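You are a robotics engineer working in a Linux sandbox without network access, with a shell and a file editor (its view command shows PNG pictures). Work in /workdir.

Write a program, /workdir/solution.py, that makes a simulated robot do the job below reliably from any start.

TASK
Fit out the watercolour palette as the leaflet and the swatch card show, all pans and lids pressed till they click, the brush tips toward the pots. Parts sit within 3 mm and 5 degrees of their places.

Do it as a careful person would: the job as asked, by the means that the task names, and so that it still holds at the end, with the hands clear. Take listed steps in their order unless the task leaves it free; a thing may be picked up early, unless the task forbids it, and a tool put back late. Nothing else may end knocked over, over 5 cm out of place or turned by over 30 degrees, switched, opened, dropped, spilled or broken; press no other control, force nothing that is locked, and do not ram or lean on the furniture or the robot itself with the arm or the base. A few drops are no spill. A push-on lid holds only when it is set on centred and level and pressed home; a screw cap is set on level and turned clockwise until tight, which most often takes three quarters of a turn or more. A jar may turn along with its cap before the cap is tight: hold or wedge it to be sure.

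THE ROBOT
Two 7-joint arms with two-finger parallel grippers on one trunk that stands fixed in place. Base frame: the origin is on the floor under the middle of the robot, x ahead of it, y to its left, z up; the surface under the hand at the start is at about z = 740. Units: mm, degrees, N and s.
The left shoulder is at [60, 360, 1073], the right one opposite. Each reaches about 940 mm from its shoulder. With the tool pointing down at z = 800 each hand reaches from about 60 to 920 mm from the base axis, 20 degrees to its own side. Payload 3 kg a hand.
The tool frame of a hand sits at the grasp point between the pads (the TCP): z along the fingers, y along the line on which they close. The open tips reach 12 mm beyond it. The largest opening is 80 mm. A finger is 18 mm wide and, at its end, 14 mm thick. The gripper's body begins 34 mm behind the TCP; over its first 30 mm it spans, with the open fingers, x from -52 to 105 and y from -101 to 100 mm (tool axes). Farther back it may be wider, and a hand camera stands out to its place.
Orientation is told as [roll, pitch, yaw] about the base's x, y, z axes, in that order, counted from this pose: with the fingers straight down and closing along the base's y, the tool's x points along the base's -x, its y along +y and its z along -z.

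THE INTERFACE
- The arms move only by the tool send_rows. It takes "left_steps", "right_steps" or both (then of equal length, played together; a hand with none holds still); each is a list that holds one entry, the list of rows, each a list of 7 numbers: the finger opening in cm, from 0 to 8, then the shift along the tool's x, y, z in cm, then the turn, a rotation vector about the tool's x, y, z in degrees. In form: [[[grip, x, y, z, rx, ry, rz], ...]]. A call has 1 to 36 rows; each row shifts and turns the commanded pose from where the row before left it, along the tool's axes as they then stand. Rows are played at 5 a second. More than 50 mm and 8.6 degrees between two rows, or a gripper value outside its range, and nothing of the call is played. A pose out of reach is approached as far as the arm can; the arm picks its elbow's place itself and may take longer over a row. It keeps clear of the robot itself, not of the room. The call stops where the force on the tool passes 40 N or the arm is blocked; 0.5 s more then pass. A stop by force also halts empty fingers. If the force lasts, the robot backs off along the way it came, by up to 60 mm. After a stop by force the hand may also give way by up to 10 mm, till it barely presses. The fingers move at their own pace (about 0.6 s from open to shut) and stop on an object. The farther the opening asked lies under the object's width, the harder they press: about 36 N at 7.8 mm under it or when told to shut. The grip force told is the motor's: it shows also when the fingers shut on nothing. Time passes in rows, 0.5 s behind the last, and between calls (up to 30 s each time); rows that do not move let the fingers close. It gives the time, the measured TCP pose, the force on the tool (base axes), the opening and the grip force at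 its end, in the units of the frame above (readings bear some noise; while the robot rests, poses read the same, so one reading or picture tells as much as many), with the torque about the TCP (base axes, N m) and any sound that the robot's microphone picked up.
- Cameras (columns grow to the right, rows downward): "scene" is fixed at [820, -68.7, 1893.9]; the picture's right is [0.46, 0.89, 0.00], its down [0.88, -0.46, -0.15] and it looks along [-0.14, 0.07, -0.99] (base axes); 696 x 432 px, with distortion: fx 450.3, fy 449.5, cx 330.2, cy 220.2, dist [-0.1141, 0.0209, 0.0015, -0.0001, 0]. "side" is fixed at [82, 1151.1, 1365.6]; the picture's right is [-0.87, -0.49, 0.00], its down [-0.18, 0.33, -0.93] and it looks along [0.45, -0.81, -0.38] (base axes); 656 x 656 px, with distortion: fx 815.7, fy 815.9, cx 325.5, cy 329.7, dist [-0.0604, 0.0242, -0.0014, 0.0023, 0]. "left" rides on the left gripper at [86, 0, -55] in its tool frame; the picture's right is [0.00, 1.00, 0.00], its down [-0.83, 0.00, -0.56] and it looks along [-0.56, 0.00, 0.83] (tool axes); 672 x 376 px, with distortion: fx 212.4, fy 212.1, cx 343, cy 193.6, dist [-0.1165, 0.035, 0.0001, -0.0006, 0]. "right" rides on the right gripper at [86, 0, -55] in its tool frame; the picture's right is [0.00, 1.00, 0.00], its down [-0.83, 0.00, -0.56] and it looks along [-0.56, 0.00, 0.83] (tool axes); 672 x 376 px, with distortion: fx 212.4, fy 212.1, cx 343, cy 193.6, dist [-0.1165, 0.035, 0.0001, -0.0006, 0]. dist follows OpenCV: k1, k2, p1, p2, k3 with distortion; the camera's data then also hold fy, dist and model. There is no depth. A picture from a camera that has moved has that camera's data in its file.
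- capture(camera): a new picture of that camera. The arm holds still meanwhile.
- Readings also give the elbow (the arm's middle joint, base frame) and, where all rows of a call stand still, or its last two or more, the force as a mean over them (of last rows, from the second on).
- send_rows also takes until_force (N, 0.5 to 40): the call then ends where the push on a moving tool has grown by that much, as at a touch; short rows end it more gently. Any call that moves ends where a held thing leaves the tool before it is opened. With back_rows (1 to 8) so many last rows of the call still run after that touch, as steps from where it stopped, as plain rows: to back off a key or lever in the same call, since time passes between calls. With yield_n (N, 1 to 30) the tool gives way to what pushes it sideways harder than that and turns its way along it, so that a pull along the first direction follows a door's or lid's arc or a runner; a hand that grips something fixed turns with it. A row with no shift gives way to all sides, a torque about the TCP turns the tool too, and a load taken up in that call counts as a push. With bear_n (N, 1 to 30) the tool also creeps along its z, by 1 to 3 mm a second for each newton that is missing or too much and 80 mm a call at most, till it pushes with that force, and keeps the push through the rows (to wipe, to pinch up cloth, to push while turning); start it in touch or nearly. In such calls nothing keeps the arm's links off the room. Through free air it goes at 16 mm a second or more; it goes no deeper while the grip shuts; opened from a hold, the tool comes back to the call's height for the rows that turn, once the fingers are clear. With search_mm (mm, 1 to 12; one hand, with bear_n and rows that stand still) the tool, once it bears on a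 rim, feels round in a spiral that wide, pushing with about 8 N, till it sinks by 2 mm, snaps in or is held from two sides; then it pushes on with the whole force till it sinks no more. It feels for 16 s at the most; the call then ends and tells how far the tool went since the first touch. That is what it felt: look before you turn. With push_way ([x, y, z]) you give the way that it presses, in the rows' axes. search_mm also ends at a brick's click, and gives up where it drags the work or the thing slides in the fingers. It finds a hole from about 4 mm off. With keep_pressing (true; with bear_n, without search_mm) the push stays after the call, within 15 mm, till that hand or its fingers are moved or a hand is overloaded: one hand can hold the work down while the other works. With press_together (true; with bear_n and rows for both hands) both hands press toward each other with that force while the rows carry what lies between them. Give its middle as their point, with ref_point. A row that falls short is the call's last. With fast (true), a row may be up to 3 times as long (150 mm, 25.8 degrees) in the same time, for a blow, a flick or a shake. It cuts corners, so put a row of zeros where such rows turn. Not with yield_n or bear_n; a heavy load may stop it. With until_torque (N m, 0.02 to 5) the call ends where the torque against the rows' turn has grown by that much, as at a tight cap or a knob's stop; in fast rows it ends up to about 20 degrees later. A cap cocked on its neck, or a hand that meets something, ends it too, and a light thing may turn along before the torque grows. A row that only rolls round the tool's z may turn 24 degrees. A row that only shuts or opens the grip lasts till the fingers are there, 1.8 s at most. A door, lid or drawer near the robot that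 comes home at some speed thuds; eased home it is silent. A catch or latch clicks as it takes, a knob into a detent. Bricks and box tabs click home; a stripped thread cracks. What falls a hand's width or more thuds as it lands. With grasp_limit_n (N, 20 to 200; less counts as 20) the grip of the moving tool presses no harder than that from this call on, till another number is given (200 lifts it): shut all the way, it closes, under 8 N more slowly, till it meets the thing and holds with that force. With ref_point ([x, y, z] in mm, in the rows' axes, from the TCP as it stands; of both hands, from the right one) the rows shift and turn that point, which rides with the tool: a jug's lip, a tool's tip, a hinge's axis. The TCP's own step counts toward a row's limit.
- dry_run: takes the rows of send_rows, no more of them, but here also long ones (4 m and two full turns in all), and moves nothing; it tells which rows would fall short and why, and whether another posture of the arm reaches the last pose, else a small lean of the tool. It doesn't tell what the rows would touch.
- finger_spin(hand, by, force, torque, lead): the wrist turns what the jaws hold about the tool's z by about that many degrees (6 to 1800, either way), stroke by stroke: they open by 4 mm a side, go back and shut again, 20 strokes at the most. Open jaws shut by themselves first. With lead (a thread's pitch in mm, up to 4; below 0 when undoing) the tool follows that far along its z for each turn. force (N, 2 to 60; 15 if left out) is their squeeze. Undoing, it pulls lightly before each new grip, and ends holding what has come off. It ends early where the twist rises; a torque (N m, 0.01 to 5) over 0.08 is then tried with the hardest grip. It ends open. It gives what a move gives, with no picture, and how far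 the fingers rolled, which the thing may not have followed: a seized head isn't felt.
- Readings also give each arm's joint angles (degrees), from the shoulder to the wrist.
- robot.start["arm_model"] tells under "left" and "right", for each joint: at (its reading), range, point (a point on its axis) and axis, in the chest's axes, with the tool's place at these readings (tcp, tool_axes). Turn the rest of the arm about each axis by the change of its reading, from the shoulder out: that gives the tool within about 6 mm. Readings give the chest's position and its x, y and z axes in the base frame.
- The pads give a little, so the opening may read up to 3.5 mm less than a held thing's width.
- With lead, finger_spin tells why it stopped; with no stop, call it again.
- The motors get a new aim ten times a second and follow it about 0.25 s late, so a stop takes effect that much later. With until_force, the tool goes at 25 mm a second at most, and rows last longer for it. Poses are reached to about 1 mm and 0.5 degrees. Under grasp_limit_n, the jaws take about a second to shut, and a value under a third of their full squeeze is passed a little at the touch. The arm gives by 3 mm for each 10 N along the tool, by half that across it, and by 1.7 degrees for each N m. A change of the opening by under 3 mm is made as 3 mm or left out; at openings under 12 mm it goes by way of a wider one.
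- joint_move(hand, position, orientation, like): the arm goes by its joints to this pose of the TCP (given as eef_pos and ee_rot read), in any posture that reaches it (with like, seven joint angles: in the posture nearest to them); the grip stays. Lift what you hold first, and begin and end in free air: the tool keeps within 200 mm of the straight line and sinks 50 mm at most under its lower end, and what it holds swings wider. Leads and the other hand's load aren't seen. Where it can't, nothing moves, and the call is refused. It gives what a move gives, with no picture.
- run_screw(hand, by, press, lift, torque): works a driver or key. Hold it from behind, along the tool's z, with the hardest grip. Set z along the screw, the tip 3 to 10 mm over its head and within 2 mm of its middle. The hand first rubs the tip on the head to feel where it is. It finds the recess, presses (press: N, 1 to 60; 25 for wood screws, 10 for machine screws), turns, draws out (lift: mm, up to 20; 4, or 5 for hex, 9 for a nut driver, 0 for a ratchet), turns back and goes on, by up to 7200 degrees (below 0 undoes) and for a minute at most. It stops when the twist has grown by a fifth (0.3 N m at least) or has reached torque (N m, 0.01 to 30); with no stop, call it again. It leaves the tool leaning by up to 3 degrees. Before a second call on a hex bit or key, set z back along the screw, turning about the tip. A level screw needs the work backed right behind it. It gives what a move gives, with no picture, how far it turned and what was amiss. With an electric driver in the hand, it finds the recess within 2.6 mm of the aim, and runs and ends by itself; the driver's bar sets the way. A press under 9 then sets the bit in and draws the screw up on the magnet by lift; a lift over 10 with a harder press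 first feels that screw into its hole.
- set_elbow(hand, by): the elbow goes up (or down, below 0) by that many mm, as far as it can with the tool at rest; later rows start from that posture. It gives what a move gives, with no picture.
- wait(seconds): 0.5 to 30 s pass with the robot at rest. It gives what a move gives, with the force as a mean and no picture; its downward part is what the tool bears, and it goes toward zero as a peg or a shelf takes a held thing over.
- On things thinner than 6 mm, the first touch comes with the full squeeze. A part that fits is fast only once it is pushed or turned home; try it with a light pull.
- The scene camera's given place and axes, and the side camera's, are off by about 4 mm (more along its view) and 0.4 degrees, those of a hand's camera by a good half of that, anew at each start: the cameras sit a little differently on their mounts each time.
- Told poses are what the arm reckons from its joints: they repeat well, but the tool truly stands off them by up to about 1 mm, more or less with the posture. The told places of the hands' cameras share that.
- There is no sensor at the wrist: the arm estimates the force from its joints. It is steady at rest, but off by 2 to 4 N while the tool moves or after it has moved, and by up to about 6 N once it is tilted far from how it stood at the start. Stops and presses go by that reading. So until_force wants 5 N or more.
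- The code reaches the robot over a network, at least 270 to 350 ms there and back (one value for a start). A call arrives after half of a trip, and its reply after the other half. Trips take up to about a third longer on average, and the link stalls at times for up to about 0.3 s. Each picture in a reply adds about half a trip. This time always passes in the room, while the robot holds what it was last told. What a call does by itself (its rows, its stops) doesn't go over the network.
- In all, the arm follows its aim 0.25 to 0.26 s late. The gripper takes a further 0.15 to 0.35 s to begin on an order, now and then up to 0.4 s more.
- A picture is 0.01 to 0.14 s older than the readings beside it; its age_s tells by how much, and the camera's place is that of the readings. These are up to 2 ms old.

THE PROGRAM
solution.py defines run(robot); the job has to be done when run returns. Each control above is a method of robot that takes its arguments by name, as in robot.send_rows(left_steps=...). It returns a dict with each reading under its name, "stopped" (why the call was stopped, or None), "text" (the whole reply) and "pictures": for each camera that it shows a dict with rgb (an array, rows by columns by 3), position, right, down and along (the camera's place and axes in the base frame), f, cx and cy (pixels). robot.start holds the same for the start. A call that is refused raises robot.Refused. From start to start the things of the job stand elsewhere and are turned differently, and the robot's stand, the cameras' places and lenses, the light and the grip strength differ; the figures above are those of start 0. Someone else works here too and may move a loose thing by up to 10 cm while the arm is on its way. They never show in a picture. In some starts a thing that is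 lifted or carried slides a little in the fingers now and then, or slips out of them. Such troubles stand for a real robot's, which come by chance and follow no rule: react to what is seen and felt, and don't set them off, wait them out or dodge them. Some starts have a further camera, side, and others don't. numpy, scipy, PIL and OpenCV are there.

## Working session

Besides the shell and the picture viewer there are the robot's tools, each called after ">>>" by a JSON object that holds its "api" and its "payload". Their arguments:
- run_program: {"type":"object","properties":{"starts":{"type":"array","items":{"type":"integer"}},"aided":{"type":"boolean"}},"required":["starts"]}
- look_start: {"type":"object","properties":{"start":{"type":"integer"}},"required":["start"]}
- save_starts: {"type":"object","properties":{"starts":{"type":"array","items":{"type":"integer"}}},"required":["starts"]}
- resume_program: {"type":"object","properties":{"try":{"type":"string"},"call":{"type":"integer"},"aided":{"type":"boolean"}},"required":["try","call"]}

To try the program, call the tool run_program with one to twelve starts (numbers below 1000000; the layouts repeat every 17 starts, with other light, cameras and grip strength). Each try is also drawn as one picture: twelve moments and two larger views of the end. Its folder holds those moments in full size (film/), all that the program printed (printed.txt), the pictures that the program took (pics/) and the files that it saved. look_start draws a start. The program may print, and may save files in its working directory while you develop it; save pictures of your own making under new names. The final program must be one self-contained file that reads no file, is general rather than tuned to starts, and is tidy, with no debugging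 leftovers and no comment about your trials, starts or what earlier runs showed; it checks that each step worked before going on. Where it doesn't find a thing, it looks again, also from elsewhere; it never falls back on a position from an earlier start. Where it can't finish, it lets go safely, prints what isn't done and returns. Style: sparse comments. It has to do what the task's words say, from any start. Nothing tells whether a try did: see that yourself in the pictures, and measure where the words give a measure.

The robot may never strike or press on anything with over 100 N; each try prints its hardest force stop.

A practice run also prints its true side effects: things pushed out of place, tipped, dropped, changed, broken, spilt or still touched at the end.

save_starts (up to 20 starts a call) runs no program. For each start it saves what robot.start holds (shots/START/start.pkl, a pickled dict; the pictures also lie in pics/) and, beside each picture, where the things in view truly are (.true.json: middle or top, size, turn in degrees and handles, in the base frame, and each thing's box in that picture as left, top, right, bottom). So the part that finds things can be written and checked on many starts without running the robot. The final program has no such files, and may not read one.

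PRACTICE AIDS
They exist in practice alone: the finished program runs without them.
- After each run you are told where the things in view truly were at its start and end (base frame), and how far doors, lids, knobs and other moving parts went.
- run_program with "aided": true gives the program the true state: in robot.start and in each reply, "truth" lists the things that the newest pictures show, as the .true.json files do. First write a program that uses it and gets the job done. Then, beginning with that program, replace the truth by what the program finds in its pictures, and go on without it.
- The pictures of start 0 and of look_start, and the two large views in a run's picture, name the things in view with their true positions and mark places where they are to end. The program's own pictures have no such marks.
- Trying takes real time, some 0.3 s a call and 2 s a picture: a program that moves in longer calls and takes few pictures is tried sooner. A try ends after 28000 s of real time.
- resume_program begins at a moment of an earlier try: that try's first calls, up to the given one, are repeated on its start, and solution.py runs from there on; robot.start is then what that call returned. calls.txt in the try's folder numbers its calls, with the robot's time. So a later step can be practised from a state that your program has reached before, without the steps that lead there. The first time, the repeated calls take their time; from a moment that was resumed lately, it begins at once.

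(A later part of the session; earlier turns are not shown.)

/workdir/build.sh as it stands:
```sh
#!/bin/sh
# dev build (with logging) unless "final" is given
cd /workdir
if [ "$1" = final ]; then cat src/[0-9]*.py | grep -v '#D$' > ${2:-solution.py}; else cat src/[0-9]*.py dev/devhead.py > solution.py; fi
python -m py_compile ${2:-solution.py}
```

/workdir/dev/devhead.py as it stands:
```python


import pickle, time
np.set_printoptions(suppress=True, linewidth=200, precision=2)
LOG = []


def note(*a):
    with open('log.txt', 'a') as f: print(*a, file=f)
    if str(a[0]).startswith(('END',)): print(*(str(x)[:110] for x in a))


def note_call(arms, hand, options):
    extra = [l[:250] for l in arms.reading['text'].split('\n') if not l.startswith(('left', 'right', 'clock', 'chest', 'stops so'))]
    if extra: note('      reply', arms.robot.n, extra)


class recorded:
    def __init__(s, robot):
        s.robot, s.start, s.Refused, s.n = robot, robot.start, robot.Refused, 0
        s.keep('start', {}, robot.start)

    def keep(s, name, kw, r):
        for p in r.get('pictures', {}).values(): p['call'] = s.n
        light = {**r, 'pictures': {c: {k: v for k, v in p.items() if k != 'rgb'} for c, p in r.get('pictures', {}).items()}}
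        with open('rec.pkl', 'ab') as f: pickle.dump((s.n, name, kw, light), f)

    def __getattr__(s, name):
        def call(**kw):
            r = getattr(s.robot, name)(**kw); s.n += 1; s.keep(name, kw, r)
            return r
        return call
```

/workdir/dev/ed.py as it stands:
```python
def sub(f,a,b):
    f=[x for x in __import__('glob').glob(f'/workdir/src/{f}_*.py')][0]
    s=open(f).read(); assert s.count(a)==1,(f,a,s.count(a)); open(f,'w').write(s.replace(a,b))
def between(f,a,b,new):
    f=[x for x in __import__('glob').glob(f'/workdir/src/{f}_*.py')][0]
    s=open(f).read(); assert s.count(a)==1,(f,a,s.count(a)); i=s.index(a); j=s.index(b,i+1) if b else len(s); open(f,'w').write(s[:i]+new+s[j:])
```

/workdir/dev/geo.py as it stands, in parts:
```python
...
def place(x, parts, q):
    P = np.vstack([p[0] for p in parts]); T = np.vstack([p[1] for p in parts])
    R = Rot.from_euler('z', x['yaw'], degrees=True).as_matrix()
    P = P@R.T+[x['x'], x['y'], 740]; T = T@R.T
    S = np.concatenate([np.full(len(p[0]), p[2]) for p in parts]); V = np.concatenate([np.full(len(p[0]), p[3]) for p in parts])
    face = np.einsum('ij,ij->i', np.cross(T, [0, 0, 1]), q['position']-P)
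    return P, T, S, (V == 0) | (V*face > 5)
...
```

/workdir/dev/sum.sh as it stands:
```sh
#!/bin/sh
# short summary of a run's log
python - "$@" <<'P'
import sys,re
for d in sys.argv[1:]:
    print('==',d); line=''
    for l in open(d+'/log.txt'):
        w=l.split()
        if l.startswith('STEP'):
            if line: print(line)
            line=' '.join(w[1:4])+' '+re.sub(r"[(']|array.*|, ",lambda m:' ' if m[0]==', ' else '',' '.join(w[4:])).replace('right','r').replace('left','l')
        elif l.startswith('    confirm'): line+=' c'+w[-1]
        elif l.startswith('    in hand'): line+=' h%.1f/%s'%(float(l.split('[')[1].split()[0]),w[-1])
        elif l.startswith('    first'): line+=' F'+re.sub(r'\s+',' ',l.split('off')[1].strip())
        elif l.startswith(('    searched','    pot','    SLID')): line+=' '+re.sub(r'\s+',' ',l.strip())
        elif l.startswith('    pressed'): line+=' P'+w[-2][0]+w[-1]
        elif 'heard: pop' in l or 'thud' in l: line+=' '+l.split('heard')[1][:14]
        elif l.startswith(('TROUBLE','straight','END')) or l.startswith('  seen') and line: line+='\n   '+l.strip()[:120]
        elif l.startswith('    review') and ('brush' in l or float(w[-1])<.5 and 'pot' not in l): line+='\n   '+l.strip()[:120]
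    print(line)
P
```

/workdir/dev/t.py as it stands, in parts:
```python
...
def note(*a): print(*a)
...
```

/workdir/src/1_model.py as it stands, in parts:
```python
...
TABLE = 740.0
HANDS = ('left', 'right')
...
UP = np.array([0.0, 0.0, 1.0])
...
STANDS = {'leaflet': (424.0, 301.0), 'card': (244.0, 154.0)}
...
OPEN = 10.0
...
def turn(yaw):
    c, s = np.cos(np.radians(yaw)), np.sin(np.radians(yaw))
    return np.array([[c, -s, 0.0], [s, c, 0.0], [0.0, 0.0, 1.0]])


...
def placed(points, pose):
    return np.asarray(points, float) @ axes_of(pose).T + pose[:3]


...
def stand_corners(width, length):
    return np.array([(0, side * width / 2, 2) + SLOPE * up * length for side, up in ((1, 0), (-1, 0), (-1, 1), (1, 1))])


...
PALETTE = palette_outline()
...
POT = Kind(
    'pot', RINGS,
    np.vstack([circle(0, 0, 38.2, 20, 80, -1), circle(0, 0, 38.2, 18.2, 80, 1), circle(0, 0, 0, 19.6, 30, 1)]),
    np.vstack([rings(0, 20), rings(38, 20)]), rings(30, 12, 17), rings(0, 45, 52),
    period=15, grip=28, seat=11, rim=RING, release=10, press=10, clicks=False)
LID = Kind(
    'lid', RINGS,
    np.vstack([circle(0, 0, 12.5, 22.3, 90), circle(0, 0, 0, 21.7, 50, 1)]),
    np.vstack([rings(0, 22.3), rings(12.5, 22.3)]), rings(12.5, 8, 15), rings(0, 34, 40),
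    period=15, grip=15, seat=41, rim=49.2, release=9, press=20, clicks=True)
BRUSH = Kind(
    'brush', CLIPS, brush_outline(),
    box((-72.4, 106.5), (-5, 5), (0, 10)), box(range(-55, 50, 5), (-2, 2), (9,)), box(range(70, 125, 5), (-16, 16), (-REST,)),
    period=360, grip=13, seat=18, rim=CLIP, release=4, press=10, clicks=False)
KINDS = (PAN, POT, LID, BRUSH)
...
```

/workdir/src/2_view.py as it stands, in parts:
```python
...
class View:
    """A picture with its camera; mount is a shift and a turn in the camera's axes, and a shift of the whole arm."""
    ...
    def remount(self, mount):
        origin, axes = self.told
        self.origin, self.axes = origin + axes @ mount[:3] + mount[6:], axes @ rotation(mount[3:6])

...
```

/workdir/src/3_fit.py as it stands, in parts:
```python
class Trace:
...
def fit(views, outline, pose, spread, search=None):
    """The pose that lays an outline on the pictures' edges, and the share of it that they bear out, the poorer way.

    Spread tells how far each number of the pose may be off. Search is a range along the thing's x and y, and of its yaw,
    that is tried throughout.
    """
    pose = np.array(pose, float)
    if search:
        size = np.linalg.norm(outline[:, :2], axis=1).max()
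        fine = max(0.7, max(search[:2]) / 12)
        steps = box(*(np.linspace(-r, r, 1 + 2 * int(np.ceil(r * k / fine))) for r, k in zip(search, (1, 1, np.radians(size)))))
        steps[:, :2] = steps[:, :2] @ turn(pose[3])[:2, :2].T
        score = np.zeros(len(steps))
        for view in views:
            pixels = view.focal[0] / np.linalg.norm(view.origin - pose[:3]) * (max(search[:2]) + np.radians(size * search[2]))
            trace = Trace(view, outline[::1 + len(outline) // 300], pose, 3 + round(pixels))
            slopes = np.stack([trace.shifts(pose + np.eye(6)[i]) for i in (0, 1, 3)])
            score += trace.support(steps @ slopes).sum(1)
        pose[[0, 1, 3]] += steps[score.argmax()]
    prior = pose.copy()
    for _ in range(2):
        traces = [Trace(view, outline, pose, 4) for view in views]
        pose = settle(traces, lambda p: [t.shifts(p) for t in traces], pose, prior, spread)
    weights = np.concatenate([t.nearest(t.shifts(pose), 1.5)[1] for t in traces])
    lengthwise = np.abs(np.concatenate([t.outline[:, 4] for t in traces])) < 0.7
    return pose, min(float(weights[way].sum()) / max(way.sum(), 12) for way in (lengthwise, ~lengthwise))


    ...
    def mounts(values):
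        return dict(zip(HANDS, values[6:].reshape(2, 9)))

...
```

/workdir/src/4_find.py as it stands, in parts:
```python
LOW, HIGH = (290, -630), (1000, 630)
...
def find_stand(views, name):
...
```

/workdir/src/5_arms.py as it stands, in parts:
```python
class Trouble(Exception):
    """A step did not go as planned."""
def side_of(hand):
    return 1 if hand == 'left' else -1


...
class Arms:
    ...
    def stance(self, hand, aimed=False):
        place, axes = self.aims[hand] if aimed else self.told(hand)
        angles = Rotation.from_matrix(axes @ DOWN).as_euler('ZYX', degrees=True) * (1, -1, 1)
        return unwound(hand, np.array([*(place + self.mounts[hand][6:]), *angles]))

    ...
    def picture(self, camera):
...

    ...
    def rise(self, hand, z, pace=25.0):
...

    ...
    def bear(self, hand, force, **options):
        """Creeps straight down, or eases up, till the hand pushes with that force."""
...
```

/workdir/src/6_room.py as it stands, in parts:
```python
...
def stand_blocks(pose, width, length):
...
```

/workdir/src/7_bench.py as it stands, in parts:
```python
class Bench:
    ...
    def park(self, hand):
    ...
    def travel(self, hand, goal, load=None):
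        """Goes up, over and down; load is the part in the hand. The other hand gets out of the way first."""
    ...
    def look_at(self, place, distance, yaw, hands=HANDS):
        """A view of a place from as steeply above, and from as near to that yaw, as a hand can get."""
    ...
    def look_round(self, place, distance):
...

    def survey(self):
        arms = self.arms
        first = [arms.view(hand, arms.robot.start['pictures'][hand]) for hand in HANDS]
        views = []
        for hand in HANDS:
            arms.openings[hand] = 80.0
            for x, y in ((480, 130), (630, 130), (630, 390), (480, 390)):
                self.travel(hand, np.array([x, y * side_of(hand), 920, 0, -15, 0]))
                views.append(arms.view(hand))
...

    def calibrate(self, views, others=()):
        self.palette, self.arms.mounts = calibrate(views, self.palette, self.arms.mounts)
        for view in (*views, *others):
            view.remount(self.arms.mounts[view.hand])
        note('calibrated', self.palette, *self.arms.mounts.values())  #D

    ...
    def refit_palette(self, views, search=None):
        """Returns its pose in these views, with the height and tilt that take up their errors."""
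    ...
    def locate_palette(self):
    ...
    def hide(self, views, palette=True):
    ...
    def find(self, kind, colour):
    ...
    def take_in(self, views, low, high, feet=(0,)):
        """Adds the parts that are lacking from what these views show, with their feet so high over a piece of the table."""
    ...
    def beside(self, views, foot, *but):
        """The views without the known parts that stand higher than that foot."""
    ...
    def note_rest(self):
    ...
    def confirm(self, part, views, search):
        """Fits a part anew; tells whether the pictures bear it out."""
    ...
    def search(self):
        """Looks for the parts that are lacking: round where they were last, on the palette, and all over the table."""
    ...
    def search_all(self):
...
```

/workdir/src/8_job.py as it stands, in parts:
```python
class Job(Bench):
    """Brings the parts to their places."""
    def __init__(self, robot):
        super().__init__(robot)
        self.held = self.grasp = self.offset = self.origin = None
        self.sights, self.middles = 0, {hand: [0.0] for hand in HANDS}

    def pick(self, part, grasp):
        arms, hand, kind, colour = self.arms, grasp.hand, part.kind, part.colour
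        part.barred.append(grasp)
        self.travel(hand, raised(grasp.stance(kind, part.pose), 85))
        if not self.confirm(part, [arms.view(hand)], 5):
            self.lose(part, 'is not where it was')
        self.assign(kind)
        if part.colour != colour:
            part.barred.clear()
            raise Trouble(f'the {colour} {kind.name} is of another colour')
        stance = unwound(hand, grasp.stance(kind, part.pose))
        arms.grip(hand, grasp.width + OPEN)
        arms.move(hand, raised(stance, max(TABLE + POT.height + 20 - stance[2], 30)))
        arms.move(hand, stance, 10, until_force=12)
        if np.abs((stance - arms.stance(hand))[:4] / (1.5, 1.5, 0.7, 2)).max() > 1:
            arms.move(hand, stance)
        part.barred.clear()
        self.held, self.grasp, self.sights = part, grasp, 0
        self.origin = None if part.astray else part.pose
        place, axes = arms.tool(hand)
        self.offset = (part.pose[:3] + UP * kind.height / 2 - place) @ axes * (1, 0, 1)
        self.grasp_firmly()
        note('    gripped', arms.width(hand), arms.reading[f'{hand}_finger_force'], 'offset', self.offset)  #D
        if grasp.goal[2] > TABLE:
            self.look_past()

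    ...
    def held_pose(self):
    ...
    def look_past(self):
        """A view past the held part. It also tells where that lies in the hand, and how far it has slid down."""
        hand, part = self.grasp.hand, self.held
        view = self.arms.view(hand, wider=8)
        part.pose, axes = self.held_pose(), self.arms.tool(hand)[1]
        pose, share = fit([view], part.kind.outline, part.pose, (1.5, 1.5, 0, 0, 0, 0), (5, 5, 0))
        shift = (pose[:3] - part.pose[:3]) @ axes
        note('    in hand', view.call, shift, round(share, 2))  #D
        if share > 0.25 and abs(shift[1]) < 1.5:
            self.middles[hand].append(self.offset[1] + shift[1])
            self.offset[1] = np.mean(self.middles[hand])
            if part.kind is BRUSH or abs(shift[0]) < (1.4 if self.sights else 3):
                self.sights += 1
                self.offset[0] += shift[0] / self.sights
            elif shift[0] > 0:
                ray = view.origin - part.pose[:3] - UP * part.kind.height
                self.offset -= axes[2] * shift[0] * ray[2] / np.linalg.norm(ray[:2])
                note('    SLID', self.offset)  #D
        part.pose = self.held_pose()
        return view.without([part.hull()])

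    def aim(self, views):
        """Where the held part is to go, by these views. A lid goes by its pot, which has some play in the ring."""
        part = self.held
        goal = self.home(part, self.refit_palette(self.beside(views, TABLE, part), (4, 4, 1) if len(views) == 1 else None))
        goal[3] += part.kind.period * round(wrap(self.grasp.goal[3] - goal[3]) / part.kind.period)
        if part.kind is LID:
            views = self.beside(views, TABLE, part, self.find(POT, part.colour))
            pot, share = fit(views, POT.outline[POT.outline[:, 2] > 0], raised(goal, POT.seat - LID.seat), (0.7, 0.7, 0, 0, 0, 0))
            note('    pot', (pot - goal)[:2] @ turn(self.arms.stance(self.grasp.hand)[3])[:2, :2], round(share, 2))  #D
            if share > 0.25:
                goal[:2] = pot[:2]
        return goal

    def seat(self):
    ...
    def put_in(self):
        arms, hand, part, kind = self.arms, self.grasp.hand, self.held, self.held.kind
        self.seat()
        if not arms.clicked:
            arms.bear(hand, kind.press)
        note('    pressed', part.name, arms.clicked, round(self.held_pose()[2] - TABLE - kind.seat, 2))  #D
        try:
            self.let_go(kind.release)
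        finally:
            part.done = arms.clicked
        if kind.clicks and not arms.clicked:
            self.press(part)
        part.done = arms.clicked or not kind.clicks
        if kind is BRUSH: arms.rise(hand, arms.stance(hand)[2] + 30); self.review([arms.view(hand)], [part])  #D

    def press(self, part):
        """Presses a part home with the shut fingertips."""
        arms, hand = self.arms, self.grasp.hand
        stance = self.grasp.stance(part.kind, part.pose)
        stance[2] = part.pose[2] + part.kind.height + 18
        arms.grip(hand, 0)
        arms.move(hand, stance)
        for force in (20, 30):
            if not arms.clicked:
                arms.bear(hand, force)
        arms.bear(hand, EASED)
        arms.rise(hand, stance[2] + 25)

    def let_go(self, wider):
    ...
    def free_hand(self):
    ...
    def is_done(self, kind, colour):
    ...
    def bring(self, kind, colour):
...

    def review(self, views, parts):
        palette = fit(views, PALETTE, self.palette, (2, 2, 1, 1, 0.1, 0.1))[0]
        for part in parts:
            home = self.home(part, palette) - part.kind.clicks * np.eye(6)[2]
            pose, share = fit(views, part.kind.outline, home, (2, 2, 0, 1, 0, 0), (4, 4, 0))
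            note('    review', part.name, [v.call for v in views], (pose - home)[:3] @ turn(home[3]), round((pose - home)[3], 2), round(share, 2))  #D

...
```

View /workdir/v/o.png

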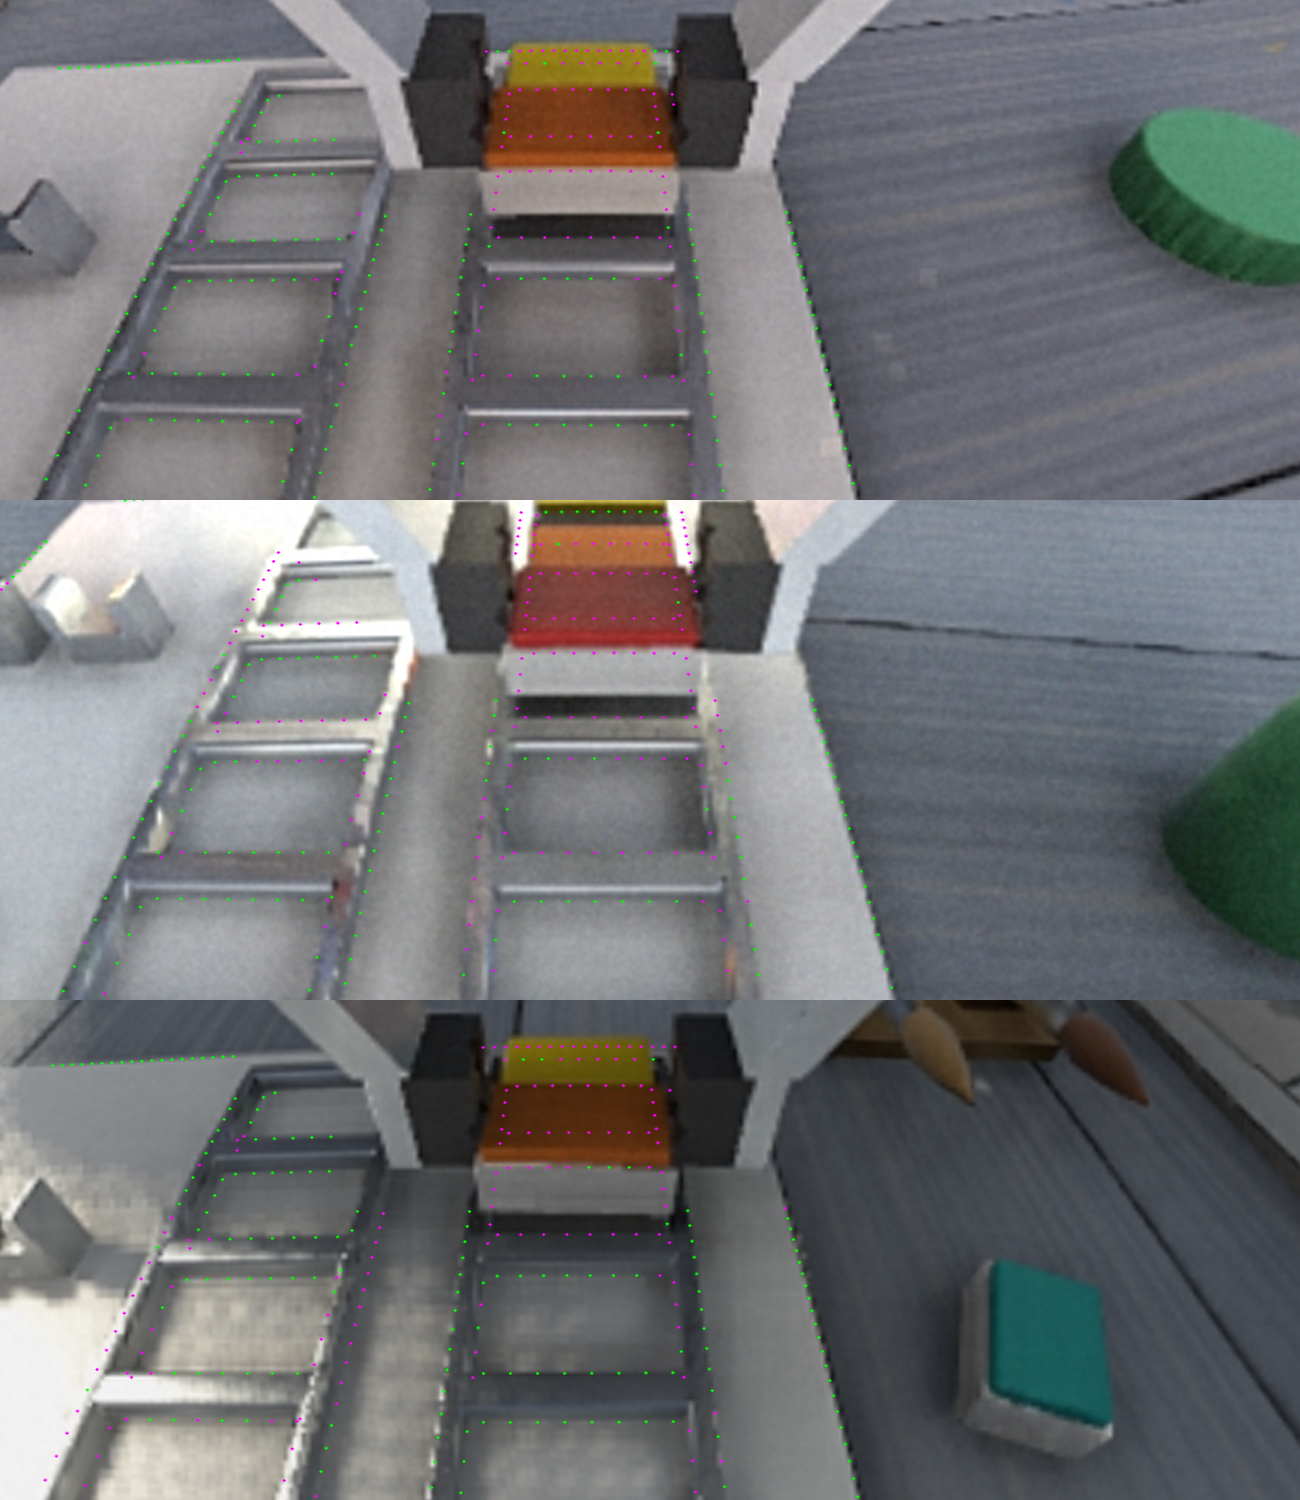

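```bash
cd /workdir; cp -r src /tmp/src_ctx5; cat > /tmp/e.py <<'E'
exec(open('/workdir/dev/ed.py').read())
sub(8,"""        self.sights, self.middles = 0, {hand: [0.0] for hand in HANDS}
""","""        self.middles = {hand: [0.0] for hand in HANDS}
""")
sub(8,"self.held, self.grasp, self.sights = part, grasp, 0","self.held, self.grasp = part, grasp")
between(8,"            if part.kind is BRUSH or abs(shift[0])","        part.pose = self.held_pose()\n        return view","""            ray = view.origin - part.pose[:3] - UP * part.kind.height
            if part.kind is BRUSH:
                self.offset[0] += shift[0] / 2
            elif shift[0] > -3:
                self.offset -= axes[2] * shift[0] * ray[2] / np.linalg.norm(ray[:2])
""")
sub(8,"""        goal[3] += part.kind.period * round(""","""        self.refocus(views, goal[2] - TABLE - part.kind.seat)
        goal[3] += part.kind.period * round(""")
sub(8,"""    def aim(self, views):""","""    def refocus(self, views, too_high):
        \"\"\"Close views tell better than the survey where the camera sits along its line of sight.\"\"\"
        mount = self.arms.mounts[self.grasp.hand]
        mount[2] += np.clip(0.6 * too_high, -0.6, 0.6)
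        for view in views:
            view.remount(mount)

    def aim(self, views):""")
sub(8,"""            pot, share = fit(views, POT.outline""","""            pot, share = fit(views, POT.outline""")
# the mount changes only after the pot has been fitted
sub(8,"""        self.refocus(views, goal[2] - TABLE - part.kind.seat)
""","")
sub(8,"""            views = self.beside(views, TABLE, part, self.find(POT, part.colour))
            pot, share = fit(views, POT""","""            clear = self.beside(views, TABLE, part, self.find(POT, part.colour))
            pot, share = fit(clear, POT""")
sub(8,"""                goal[:2] = pot[:2]
        return goal""","""                goal[:2] = pot[:2]
        self.refocus(views, goal[2] - TABLE - part.kind.seat)
        return goal""")
sub(8,"""        if not arms.clicked:
            arms.bear(hand, kind.press)
""","""        if not arms.clicked:
            arms.bear(hand, kind.press)
        if kind.clicks and not arms.clicked:
            arms.bear(hand, kind.press, search_mm=3)
            note('    searched again', arms.clicked)  #D
""")
between(8,"        part.done = arms.clicked or not kind.clicks","    def press(self","""        if kind.clicks:
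            part.done = arms.clicked
        else:
            arms.rise(hand, arms.stance(hand)[2] + 30)
            part.done = self.in_place(part, [arms.view(hand)])

""")
between(8,"    def review(self, views, parts):",None,"""    def in_place(self, part, views):
        \"\"\"Whether these views, or else two closer ones, show the part in its place.\"\"\"
        for again in (False, True):
            views = self.look_round(part.pose, 150) if again else views
            home = self.home(part, self.refit_palette(self.beside(views, TABLE)))
            pose, share = fit(self.beside(views, home[2], part), part.kind.outline, home, (2, 2, 0, 1, 0, 0), (4, 4, 0))
            note('    review', part.name, [v.call for v in views], (pose - home)[:3] @ turn(home[3]), round((pose - home)[3], 2), round(share, 2))  #D
            if share > 0.25 and np.linalg.norm((pose - home)[:2]) < 2.4:
                return True
        return False

    def review(self):
        \"\"\"Tells whether all that was put in is still in its place. A shut lid vouches for its pot.\"\"\"
        self.locate_palette()
        views = self.look_round(self.palette, 190)
        for part in self.parts:
            if part.done and not (part.kind is POT and self.is_done(LID, part.colour)):
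                part.done = self.in_place(part, views)

    def undone(self):
        return [(kind, colour) for kind in KINDS for colour in kind.places if not self.is_done(kind, colour)]

    def fit_out(self):
        self.survey()
        for _ in range(2):
            for kind, colour in self.undone():
                self.bring(kind, colour)
            self.review()
            if not self.undone():
                return
            self.leads.append(self.palette[:2])

    def withdraw(self):
        \"\"\"Sets down what is still held, at the worst right where it is, and takes both hands away.\"\"\"
        for last in (False, False, True):
            try:
                if self.held and last:
                    self.arms.bear(self.grasp.hand, 6)
                    self.let_go(OPEN)
                elif self.held:
                    self.free_hand()
                for hand in HANDS:
                    self.park(hand)
                return
            except Trouble as trouble:
                print(trouble)


def run(robot):
    robot = recorded(robot)  #D
    job = Job(robot)
    try:
        job.fit_out()
    except Trouble as trouble:
        print(trouble)
    job.withdraw()
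    for kind, colour in job.undone():
        print(f'not done: the {colour} {kind.name}')
    note('END', [p.name for p in job.parts if not p.done], len(job.parts), job.arms.reading['clock'])  #D
""")
sub(8,'''"""Tells whether all that was put in is still in its place. A shut lid vouches for its pot."""''','''"""Checks that all that was put in is still in its place. A shut lid vouches for its pot."""''')
E
python /tmp/e.py; ./build.sh; sed -n '/def put_in/,/def press/p' src/8_job.py
```

```text
    def put_in(self):
        arms, hand, part, kind = self.arms, self.grasp.hand, self.held, self.held.kind
        self.seat()
        if not arms.clicked:
            arms.bear(hand, kind.press)
        if kind.clicks and not arms.clicked:
            arms.bear(hand, kind.press, search_mm=3)
            note('    searched again', arms.clicked)  #D
        note('    pressed', part.name, arms.clicked, round(self.held_pose()[2] - TABLE - kind.seat, 2))  #D
        try:
            self.let_go(kind.release)
        finally:
            part.done = arms.clicked
        if kind.clicks and not arms.clicked:
            self.press(part)
        if kind.clicks:
            part.done = arms.clicked
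        else:
            arms.rise(hand, arms.stance(hand)[2] + 30)
            part.done = self.in_place(part, [arms.view(hand)])

    def press(self, part):
```

```bash
cd /workdir; cat > /tmp/e.py <<'E'
exec(open('/workdir/dev/ed.py').read())
between(7,"    def survey(self):","    def calibrate(self","""    def sweep(self, nearer=0):
        \"\"\"Views of the table from high up.\"\"\"
        views = []
        for hand in HANDS:
            self.arms.openings[hand] = 80.0
            for x, y in ((480, 130), (630, 130), (630, 390), (480, 390)):
                self.travel(hand, np.array([x - nearer, (y - nearer) * side_of(hand), 920, 0, -15, 0]))
                views.append(self.arms.view(hand))
        self.park(hand)
        return views

    def find_large(self, name, find, views):
        \"\"\"Adds further views while the thing is not found in those at hand.\"\"\"
        for nearer, least in ((0, 0.25), (40, 0.2), (80, 0.12)):
            views += self.sweep(nearer) if nearer else []
            pose, share = find(views)
            note(name, pose, share)  #D
            if share > least:
                return pose
        raise Trouble(f'the {name} is not to be seen')

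    def survey(self):
        arms = self.arms
        first = [arms.view(hand, arms.robot.start['pictures'][hand]) for hand in HANDS]
        views = self.sweep()
        scene = View(arms.picture('scene'), np.zeros(9))
        self.palette = self.find_large('palette', find_palette, views)
        self.calibrate(views, first)
        for name, size in STANDS.items():
            pose = self.find_large(name, lambda more: find_stand([scene] + first + more, name), views)
            self.stands.append(placed(stand_corners(*size), pose))
            self.fixtures += stand_blocks(pose, *size)
            self.hide([scene] + first + views, palette=False)
        for _ in range(3):
            for hand, yaw in product(HANDS, (70, -90, -170)):
                views += self.look_at(self.palette, 200, yaw * side_of(hand), (hand,))
            if fit(views[-3:], PALETTE, self.palette, (3, 3, 1, 1, 0, 0), (6, 6, 1))[1] > 0.2:
                break
            views = self.sweep()
            self.palette = self.find_large('palette', find_palette, views)
        self.calibrate(views)
        for y in (-460, -240, -20, 200, 420):
            views += self.look_at((790, y), 240, 90 if y < 0 else -90)
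        self.take_in(self.hide(views), LOW, HIGH)
        self.note_rest()
        self.search_all()

""")
sub(3,"""    pose = np.array(pose, float)
    if search:""","""    pose = np.array(pose, float)
    if not views:
        return pose, 0.0
    if search:""")
sub(7,"""        views = self.look_round(part.pose, 150)
        return bool(views) and self.confirm(part, views, 4)""","""        return self.confirm(part, self.look_round(part.pose, 150), 4)""")
sub(8,"""            self.review()
            if not self.undone():
                return
""","""            try:
                self.review()
                if not self.undone():
                    return
            except Trouble as trouble:
                print(trouble)
""")
sub(8,"""        self.locate_palette()
        views = self.look_round(self.palette, 190)
""","""        if self.held:
            self.free_hand()
        views = self.look_round(self.palette, 190)
""")
sub(8,"""            self.leads.append(self.palette[:2])
""","""            self.leads.append(self.palette[:2])
""")
E
python /tmp/e.py; ./build.sh; ./build.sh final /tmp/final.py; python -m pyflakes /tmp/final.py 2>&1 | head; sed -n '/def fit_out/,/def withdraw/p' src/8_job.py
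```

```text
python3.13: No module named pyflakes
    def fit_out(self):
        self.survey()
        for _ in range(2):
            for kind, colour in self.undone():
                self.bring(kind, colour)
            try:
                self.review()
                if not self.undone():
                    return
            except Trouble as trouble:
                print(trouble)
            self.leads.append(self.palette[:2])

    def withdraw(self):
```

```bash
cd /workdir; cat > /tmp/e.py <<'E'
exec(open('/workdir/dev/ed.py').read())
sub(8,"""            self.free_hand()
        views = self.look_round(self.palette, 190)
""","""            self.free_hand()
        self.search()
        views = self.look_round(self.palette, 190)
""")
E
python /tmp/e.py; ./build.sh
```

```text
(no output)
```

>>> {"api": "run_program", "payload": {"starts": [18,19,20]}}

```text
start 18: the program ran to its end; ended at 1143 s after 589 calls; force stops 0; side effects: none; picture: runs/014_start18/film.png
truly, at the start (base frame, mm): watercolour palette middle [640.0, 0.0, 753.0], turned -90.0 degrees; water pot middle [816.0, -471.0, 759.0], turned -86.0 degrees; water pot middle [704.0, -229.0, 759.0], turned 111.0 degrees; watercolour brush middle [763.0, 276.0, 758.0], turned -92.0 degrees; watercolour brush middle [723.0, 277.0, 758.0], turned -92.0 degrees; watercolour pan middle [644.0, -235.0, 746.0], turned -46.0 degrees; watercolour pan middle [549.0, 269.0, 746.0], turned -95.0 degrees; watercolour pan middle [367.0, -148.0, 746.0], turned 172.0 degrees; watercolour pan middle [434.0, -2.0, 746.0], turned -92.0 degrees; watercolour pan middle [770.0, 122.0, 746.0], turned -133.0 degrees; watercolour pan middle [757.0, -368.0, 746.0], turned -168.0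 degrees; watercolour pan middle [643.0, 302.0, 746.0], turned -41.0 degrees; watercolour pan middle [548.0, -219.0, 746.0], turned -168.0 degrees; watercolour pan middle [765.0, -222.0, 746.0], turned 54.0 degrees; watercolour pan middle [474.0, 146.0, 746.0], turned -79.0 degrees; watercolour pan middle [617.0, 236.0, 746.0], turned -154.0 degrees
truly, at the end (base frame, mm): watercolour palette middle [640.0, 0.0, 753.0], turned -90.0 degrees; water pot middle [692.0, -97.0, 770.0], turned -82.0 degrees; water pot middle [632.0, -97.0, 770.0], turned 112.0 degrees; watercolour brush middle [593.0, 17.0, 763.0], turned -90.0 degrees; watercolour brush middle [565.0, 17.0, 763.0], turned -89.0 degrees; watercolour pan middle [691.0, 116.0, 757.0], turned -90.0 degrees; watercolour pan middle [691.0, 89.0, 757.0], turned -90.0 degrees; watercolour pan middle [691.0, 62.0, 757.0], turned 91.0 degrees; watercolour pan middle [692.0, 35.0, 757.0], turned -89.0 degrees; watercolour pan middle [692.0, 8.0, 757.0], turned -90.0 degrees; watercolour pan middle [692.0, -19.0, 757.0], turned -90.0 degrees; watercolour pan middle [637.0, 116.0, 757.0], turned -90.0 degrees; watercolour pan middle [637.0, 89.0, 757.0], turned -89.0 degrees; watercolour pan middle [637.0, 62.0, 757.0], turned 90.0 degrees; watercolour pan middle [637.0, 35.0, 757.0], turned -89.0 degrees; watercolour pan middle [638.0, 8.0, 757.0], turned -90.0 degrees
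END [] 18 1142.9

start 19: the program ran to its end; ended at 3064 s after 1426 calls; force stops 0; side effects: none; picture: runs/014_start19/film.png
truly, at the start (base frame, mm): watercolour palette middle [690.0, 0.0, 753.0], turned -90.0 degrees; water pot middle [560.0, -274.0, 759.0], turned 174.0 degrees; water pot middle [680.0, -481.0, 759.0], turned -157.0 degrees; watercolour brush middle [804.0, 312.0, 758.0], turned -92.0 degrees; watercolour brush middle [764.0, 313.0, 758.0], turned -92.0 degrees; watercolour pan middle [572.0, -123.0, 746.0], turned -8.0 degrees; watercolour pan middle [669.0, 225.0, 746.0], turned 167.0 degrees; watercolour pan middle [695.0, -278.0, 746.0], turned 7.0 degrees; watercolour pan middle [459.0, 402.0, 746.0], turned 173.0 degrees; watercolour pan middle [831.0, 160.0, 746.0], turned 152.0 degrees; watercolour pan middle [829.0, -68.0, 746.0], turned -165.0 degrees; watercolour pan middle [655.0, 372.0, 746.0], turned 34.0 degrees; watercolour pan middle [817.0, -200.0, 746.0], turned 150.0 degrees; watercolour pan middle [818.0, -123.0, 746.0], turned 171.0 degrees; watercolour pan middle [754.0, 175.0, 746.0], turned 97.0 degrees; watercolour pan middle [664.0, 276.0, 746.0], turned -80.0 degrees
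truly, at the end (base frame, mm): watercolour palette middle [691.0, 0.0, 753.0], turned -90.0 degrees; water pot middle [617.0, -207.0, 759.0], turned -173.0 degrees; water pot middle [682.0, -97.0, 770.0], turned -155.0 degrees; watercolour brush middle [644.0, 22.0, 763.0], turned -90.0 degrees; watercolour brush middle [616.0, 20.0, 763.0], turned -90.0 degrees; watercolour pan middle [743.0, 116.0, 757.0], turned -90.0 degrees; watercolour pan middle [743.0, 89.0, 757.0], turned 90.0 degrees; watercolour pan middle [743.0, 62.0, 757.0], turned 90.0 degrees; watercolour pan middle [743.0, 35.0, 757.0], turned 90.0 degrees; watercolour pan middle [743.0, 8.0, 757.0], turned 90.0 degrees; watercolour pan middle [736.0, -113.0, 762.0], turned -128.0 degrees; watercolour pan middle [689.0, 116.0, 757.0], turned 90.0 degrees; watercolour pan middle [689.0, 89.0, 757.0], turned 90.0 degrees; watercolour pan middle [689.0, 62.0, 757.0], turned 90.0 degrees; watercolour pan middle [689.0, 35.0, 757.0], turned 90.0 degrees; watercolour pan middle [689.0, 8.0, 757.0], turned -90.0 degrees
blue pan: stopped in row 7 (right hand): the held thing left the tool; the commanded pose is now the measured one
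blue pan: the blue pan is not in the hand
blue pan: the blue pan is not in the hand
blue pan: the blue pan is not in the hand
blue pan: the blue pan is not in the hand
blue pan: the blue pan is not in the hand
blue pan: the blue pan is not in the hand
blue pan: the blue pan is not in the hand
blue pan: the blue pan is not in the hand
black pan: stopped in row 3 (right hand): the held thing left the tool; the commanded pose is now the measured one
black pan: the black pan is not in the hand
blue pot: the hand fell short
blue pot: the blue pot is not where it was
blue pot: stopped in row 3 (right hand): the held thing left the tool; the commanded pose is now the measured one
blue pot: the blue pot is not in the hand
blue pot: the hand fell short
blue pot: the hand fell short
blue pot: the hand fell short
blue pot: the hand fell short
blue pot: the hand fell short
blue pot: the hand fell short
blue pan: the blue pan is not where it was
blue pan: the blue pan is not in the hand
blue pan: the blue pan is not in the hand
blue pan: the blue pan is not in the hand
blue pan: the blue pan is not in the hand
blue pan: the blue pan is not in the hand
blue pan: the blue pan is not in the hand
blue pan: the blue pan is not in the hand
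blue pan: there is no way to take the blue pan
blue pan: there is no way to take the blue pan
blue pot: the hand fell short
blue pot: the hand fell short
blue pot: the hand fell short
blue pot: stopped in row 1 (right hand): the held thing left the tool; the commanded pose is now the measured one
blue pot: the blue pot is not in the hand
blue pot: the hand fell short
blue pot: the hand fell short
blue pot: the hand fell short
blue pot: the hand fell short
blue pot: the hand fell short
red brush: there is no way to take the red brush
red brush: there is no way to take the red brush
red brush: there is no way to take the red brush
red brush: there is no way to take the red brush
red brush: there is no way to take the red brush
red brush: there is no way to take the red brush
red brush: there is no way to take the red brush
red brush: there is no way to take the red brush
red brush: there is no way to take the red brush
red brush: there is no way to take the red brush
not done: the blue pan
not done: the blue pot
not done: the blue lid
not done: the red brush
END ['red brush', 'blue lid', 'blue pan', 'blue pot'] 18 3063.7

start 20: the program ran to its end; ended at 1176 s after 587 calls; force stops 0; side effects: none; picture: runs/014_start20/film.png
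truly, at the start (base frame, mm): watercolour palette middle [646.0, -102.0, 753.0], turned -91.0 degrees; water pot middle [720.0, -457.0, 759.0], turned -88.0 degrees; water pot middle [853.0, -425.0, 759.0], turned -23.0 degrees; watercolour brush middle [717.0, 166.0, 758.0], turned -86.0 degrees; watercolour brush middle [677.0, 164.0, 758.0], turned -86.0 degrees; watercolour pan middle [663.0, -296.0, 746.0], turned 103.0 degrees; watercolour pan middle [558.0, 105.0, 746.0], turned -43.0 degrees; watercolour pan middle [767.0, -17.0, 746.0], turned -8.0 degrees; watercolour pan middle [716.0, 387.0, 746.0], turned -5.0 degrees; watercolour pan middle [615.0, 186.0, 746.0], turned 100.0 degrees; watercolour pan middle [426.0, -54.0, 746.0], turned -68.0 degrees; watercolour pan middle [485.0, -6.0, 746.0], turned -165.0 degrees; watercolour pan middle [579.0, -301.0, 746.0], turned 117.0 degrees; watercolour pan middle [637.0, -359.0, 746.0], turned -55.0 degrees; watercolour pan middle [530.0, 314.0, 746.0], turned 172.0 degrees; watercolour pan middle [452.0, 267.0, 746.0], turned 38.0 degrees
truly, at the end (base frame, mm): watercolour palette middle [645.0, -103.0, 753.0], turned -91.0 degrees; water pot middle [696.0, -200.0, 770.0], turned -90.0 degrees; water pot middle [636.0, -200.0, 770.0], turned -23.0 degrees; watercolour brush middle [599.0, -84.0, 763.0], turned -90.0 degrees; watercolour brush middle [570.0, -84.0, 763.0], turned -91.0 degrees; watercolour pan middle [698.0, 12.0, 757.0], turned 90.0 degrees; watercolour pan middle [698.0, -15.0, 757.0], turned -91.0 degrees; watercolour pan middle [698.0, -42.0, 757.0], turned -90.0 degrees; watercolour pan middle [697.0, -69.0, 757.0], turned -90.0 degrees; watercolour pan middle [697.0, -96.0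, 757.0], turned 89.0 degrees; watercolour pan middle [697.0, -123.0, 757.0], turned -91.0 degrees; watercolour pan middle [644.0, 13.0, 757.0], turned -91.0 degrees; watercolour pan middle [644.0, -14.0, 757.0], turned 89.0 degrees; watercolour pan middle [644.0, -41.0, 757.0], turned -91.0 degrees; watercolour pan middle [643.0, -68.0, 757.0], turned 90.0 degrees; watercolour pan middle [643.0, -95.0, 757.0], turned 89.0 degrees
brown pan: stopped in row 2 (left hand): the held thing left the tool; the commanded pose is now the measured one
black brush: the palette is not where it was
END [] 18 1175.8
```

```bash
cd /workdir; dev/sum.sh runs/014_start18 runs/014_start20 | cut -c1-220
```

```text
== runs/014_start18
 c0.71
   seen pan [ 765.7  -223.75  740.     54.69] 0.75 [0.28 0.48 0.22] 2 c0.5
   seen pan [ 643.63 -235.18  740.    132.48] 0.72 [0.27 0.45 0.2 ] 1 c0.53 c0.74 c0.73 c0.74 c0.6 c0.67
yellow pan 231.5 r 270 0 0  c0.7
yellow pan 262.5 l 180 0 0  c0.78 h-0.4/0.69 h0.1/0.63 h0.5/0.85 F[ 1.15 -0.41 -0.44] 0.15 PT-0.85
orange pan 299.2 l 180 0 0  c0.74 h0.1/0.61 h0.0/0.81 h0.1/0.75 F[ 0.3 -0.4 -0.22] -0.09 PT-1.29
red pan 329.6 r 0 0 0  c0.78 h-1.3/0.6 h0.9/0.57 h-0.4/0.7 F[-0.97 -0.09 0.1 ] 0.07 PT-1.13
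pink pan 369.0 r 0 0 0  c0.7 h-1.2/0.68 h0.5/0.68 h-0.8/0.58 F[-0.93 0.65 1.07] 1.11 PT-0.09
purple pan 400.4 l 180 -20 0  c0.9
purple pan 433.6 l 180 0 0  c0.9 h0.9/0.69 h0.0/0.61 h-0.7/0.48 F[-0.15 -0.3 1.12] 0.78 PT-1.32
blue pan 463.8 r 0 0 0  c0.57 h0.5/0.86 h0.6/0.79 h-0.5/0.65 F[-0.03 0.05 -0.31] -0.24 PT-1.44
teal pan 500.0 l 180 0 0  c0.8 h-0.4/0.68 h-0.1/0.76 h0.1/0.42 F[ 0.5 -0.2 1.2] 1.04 PT-1.15
green pan 535.4 r 0 0 0  c0.76 h-0.9/0.58 h0.3/0.67 h-0.3/0.63 F[-0.18 0.39 0.51] 0.22 PT-0.98
beige pan 571.8 r 0 0 0  c0.43 h-2.3/0.49 h1.1/0.63 h-0.1/0.61 F[-1.09 0.65 1.04] 1.04 PT-0.16
brown pan 603.5 r 0 0 0  c0.75 h-0.5/0.48 h-0.0/0.56 h-0.1/0.6 F[-0.52 0.05 1.86] 1.85 searched [-0.96 1.08 2.15] 2.14 h-0.1/0.49 F[-0.53 0.35 1.25] 1.33 PT-0.96 : pop']

grey pan 647.5 l 180 0 0  c0.56 h0.4/0.69 h0.7/0.56 h-0.0/0.55 F[ 0.75 -0.37 -0.67] -0.8 PT-1.91
black pan 685.2 r 0 0 0  c0.67 h0.3/0.67 h-0.1/0.69 h0.1/0.51 F[-0.29 0.41 0.27] 0.2 PT-0.9
blue pot 722.1 r 315 0 0  c0.65 h0.3/0.8 h-0.3/0.73 h-0.1/0.73 F[0.12 0.68 0.48] 0.53 PF0.43
green pot 758.2 r 315 0 0  c0.7 h-0.8/0.74 h0.1/0.69 h-0.0/0.73 F[-0.29 0.22 0.58] 0.68 PF0.69
blue lid 789.9 r 315 0 0  c0.75 h-0.9/0.61 h-0.0/0.5 pot [-0.52 -0.51] 0.92 h0.2/0.49 pot [-0.44 -0.51] 0.9 F[-0.29 0.8 8.01] 7.95 searched [-1.26 0.31 -0.57] -0.63 PT-0.63
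green lid 823.7 r 315 0 0  c0.71 h0.3/0.62 h-0.1/0.65 pot [ 0.13 -0.4 ] 0.74 h-0.5/0.52 pot [ 0.23 -0.34] 0.81 F[0.4 0.34 7.5 ] 7.46 searched [ 0.53 1.6 -0.32] -0.36 PT-0.36
red brush 858.6 l 0 0 0  c0.59 h0.8/0.74 h-1.0/0.73 h0.8/0.74 F[-0.86 -0.53 0.47] 0.45 PF-0.05
   review red brush [465] [-2.42  0.26  0.  ] 0.1 0.61
   review red brush [467, 469] [-2.74  0.31  0.  ] 0.16 0.6
red brush 903.9 l 0 0 0  c0.5
red brush 932.7 r 180 0 0  c0.65 h0.2/0.39 h-0.7/0.37 h-0.2/0.34 F[0.01 0.36 0.51] 0.5 PF0.5
   review red brush [505] [ 1.88 -0.17  0.  ] 0.1 0.69
black brush 970.2 l 0 0 0  c0.49 h-0.9/0.73 h-0.6/0.79 h-0.3/0.74 F[-0.48 0.07 1.3 ] 1.3 PF-0.1
   review black brush [527] [-2.33  0.05  0.  ] 0.07 0.73
   review red brush [530, 532] [0.68 0.12 0.  ] 0.0 0.62
   review black brush [530, 532] [-2.86 -0.1   0.  ] 0.11 0.59
   review black brush [534, 536] [-2.72  0.21  0.  ] 0.05 0.55
black brush 1055.6 l 0 0 -16  c0.7
black brush 1085.2 r 180 0 0  c0.65 h-0.1/0.44 h-0.0/0.5 h-0.3/0.51 F[-0.26 0.19 0.04] -0.05 PF-0.05
   review black brush [582] [ 0.37 -0.22  0.  ] 0.69 0.69
   review red brush [585, 587] [0.54 0.48 0.  ] -0.2 0.55
   review black brush [585, 587] [ 0.5  -0.07  0.  ] 0.59 0.61
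   END [] 18 1142.9
== runs/014_start20
 c0.56
   seen pan [691.2  223.77 740.   156.89] 0.57 [0.25 0.35 0.81] 1 c0.23
   seen pan [715.09 385.   740.   176.22] 0.56 [0.21 0.37 0.46] 1 c0.6 c0.62 c0.65 c0.63
yellow pan 208.2 r 0 0 0  c0.55 h0.1/0.75 h1.8/0.66 h-0.6/0.54 F[ 1.05 0.1 -1.15] -0.84 PT-2.15
orange pan 247.0 r 0 0 0  c0.77 h-0.4/0.56 h0.7/0.66 h0.0/0.53 F[ 0.42 0.29 -0.48] -0.18 PT-1.28
red pan 279.4 r 180 10 0  c0.7
red pan 307.7 r 0 0 0  c0.85 h1.6/0.43 h0.2/0.65 h-0.0/0.57 F[-0.23 -0.45 2.08] 2.12 searched [ 0.67 1.57 -0.61] -0.57 PT-2.28
pink pan 351.2 l 180 0 0  c0.71 h-1.4/0.68 h-0.1/0.73 h-0.6/0.55 F[-0.98 0.58 1.07] 1.38 PT0.28
purple pan 389.2 r 0 0 0  c0.69 h-0.3/0.58 h-0.0/0.63 h0.1/0.46 F[-0.18 0.53 1.24] 0.76 PT-0.74
blue pan 428.6 r 0 0 0  c0.68 h-0.8/0.62 h0.2/0.53 h0.1/0.65 F[-0.71 0.4 0.06] 0.16 PT-1.04
teal pan 461.2 r 0 0 0  c0.71 h-0.9/0.79 h0.5/0.53 h-0.1/0.5 F[-0.72 0.25 0.99] 0.91 PT-0.4
green pan 496.1 r 0 0 0  c0.62 h-1.5/0.66 h-0.1/0.38 h0.3/0.57 F[-1.08 0.41 0.96] 0.97 PT-0.34
beige pan 529.2 r 0 0 0  c0.41 h-0.5/0.69 h0.7/0.51 h-0.4/0.35 F[0.63 0.63 0.12] 0.13 PT-1.17
brown pan 564.3 l 180 0 0  c0.74 h-1.2/0.55 h-0.1/0.45 h-0.2/0.62 F[0.67 0.93 3.97] 3.74 searched [-2.38 -0.39 0.67] 0.43 PT-0.67
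   TROUBLE 295 stopped in row 2 (left hand): the held thing left the tool; the commanded pose is now the measured one
grey pan 610.3 r 0 0 0  c0.62 h-1.3/0.42 h0.4/0.52 h-0.4/0.52 F[-0.67 0.36 0.85] 0.83 PT-0.27
black pan 651.0 r 180 0 0  c0.7 h0.4/0.43 h0.8/0.45 h0.0/0.51 F[0.83 0.39 0.16] 0.04 PT-2.66
blue pot 685.6 r 300 0 0  c0.58 h-2.1/0.7 h-0.3/0.66 h-0.1/0.64 F[0.02 0.72 0.49] 0.63 PF0.63
green pot 722.6 r 0 10 0  c0.62
green pot 750.2 r 315 0 0  c0.65 h-0.5/0.6 h-0.3/0.64 h0.0/0.6 F[-0.05 0.25 0.39] 0.38 PF0.38
blue lid 785.2 r 315 0 0  c0.68 h-0.9/0.48 h0.3/0.56 pot [-0.19 0.01] 0.87 h-0.1/0.64 pot [-0.25 0.12] 0.9 F[-0.45 0.79 7.81] 7.75 searched [-0.71 0.79 -0.27] -0.34 PT-0.34
green lid 819.4 r 315 0 0  c0.65 h-0.7/0.48 h0.5/0.49 pot [ 0.08 -0.46] 0.76 h0.3/0.46 pot [ 0.04 -0.19] 0.78 F[-0.04 1.09 0.08] 0.03 PT-1.06
red brush 851.2 l 0 0 0  c0.68 h-1.3/0.67 h-0.7/0.75 h-0.2/0.67 F[0.46 0.32 0.56] 0.42 PF0.42
   review red brush [449] [ 0.49 -0.38  0.  ] 0.46 0.53
black brush 889.5 l 0 0 0  c0.61 h-1.8/0.53 h-2.0/0.68 h-0.9/0.75 F[ 0.25 0.32 -0.46] -0.31 PF-0.29
   TROUBLE 470 the palette is not where it was
black brush 940.2 l 0 0 -16  c0.65
black brush 974.4 r 180 0 0  c0.6 h-0.6/0.49 h-0.5/0.48 h0.1/0.4 F[ 0.64 -0.44 -0.36] -0.26 PF-0.26
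   review black brush [515] [-0.49 -0.58  0.  ] 0.18 0.64
   review red brush [518, 520] [ 2.8  -0.04  0.  ] -0.09 0.53
   review red brush [522, 524] [ 3.   -0.18  0.  ] 0.13 0.43
   review black brush [518, 520] [-0.27 -0.79  0.  ] 0.06 0.6
   review green lid [518, 520] [-1.06 -0.16  0.  ] 0.0 0.45
   review pink pan [518, 520] [ 0.2  -0.21  0.  ] 0.44 0.43
red brush 1072.2 l 0 0 16  c0.63
red brush 1106.8 r 180 0 0  c0.56 h-0.4/0.44 h-0.2/0.48 h-0.1/0.47 F[ 1.45 -0. 0.12] 0.2 PF0.2
   review red brush [576] [-1.38  0.08  0.  ] 0.24 0.61
   review red brush [579, 581] [-0.86 -0.07  0.  ] -0.12 0.53
   review black brush [579, 581] [-0.04 -0.96  0.  ] 0.01 0.59
   review green lid [579, 581] [-1.09 -0.24  0.  ] 0.0 0.42
   END [] 18 1175.8
```

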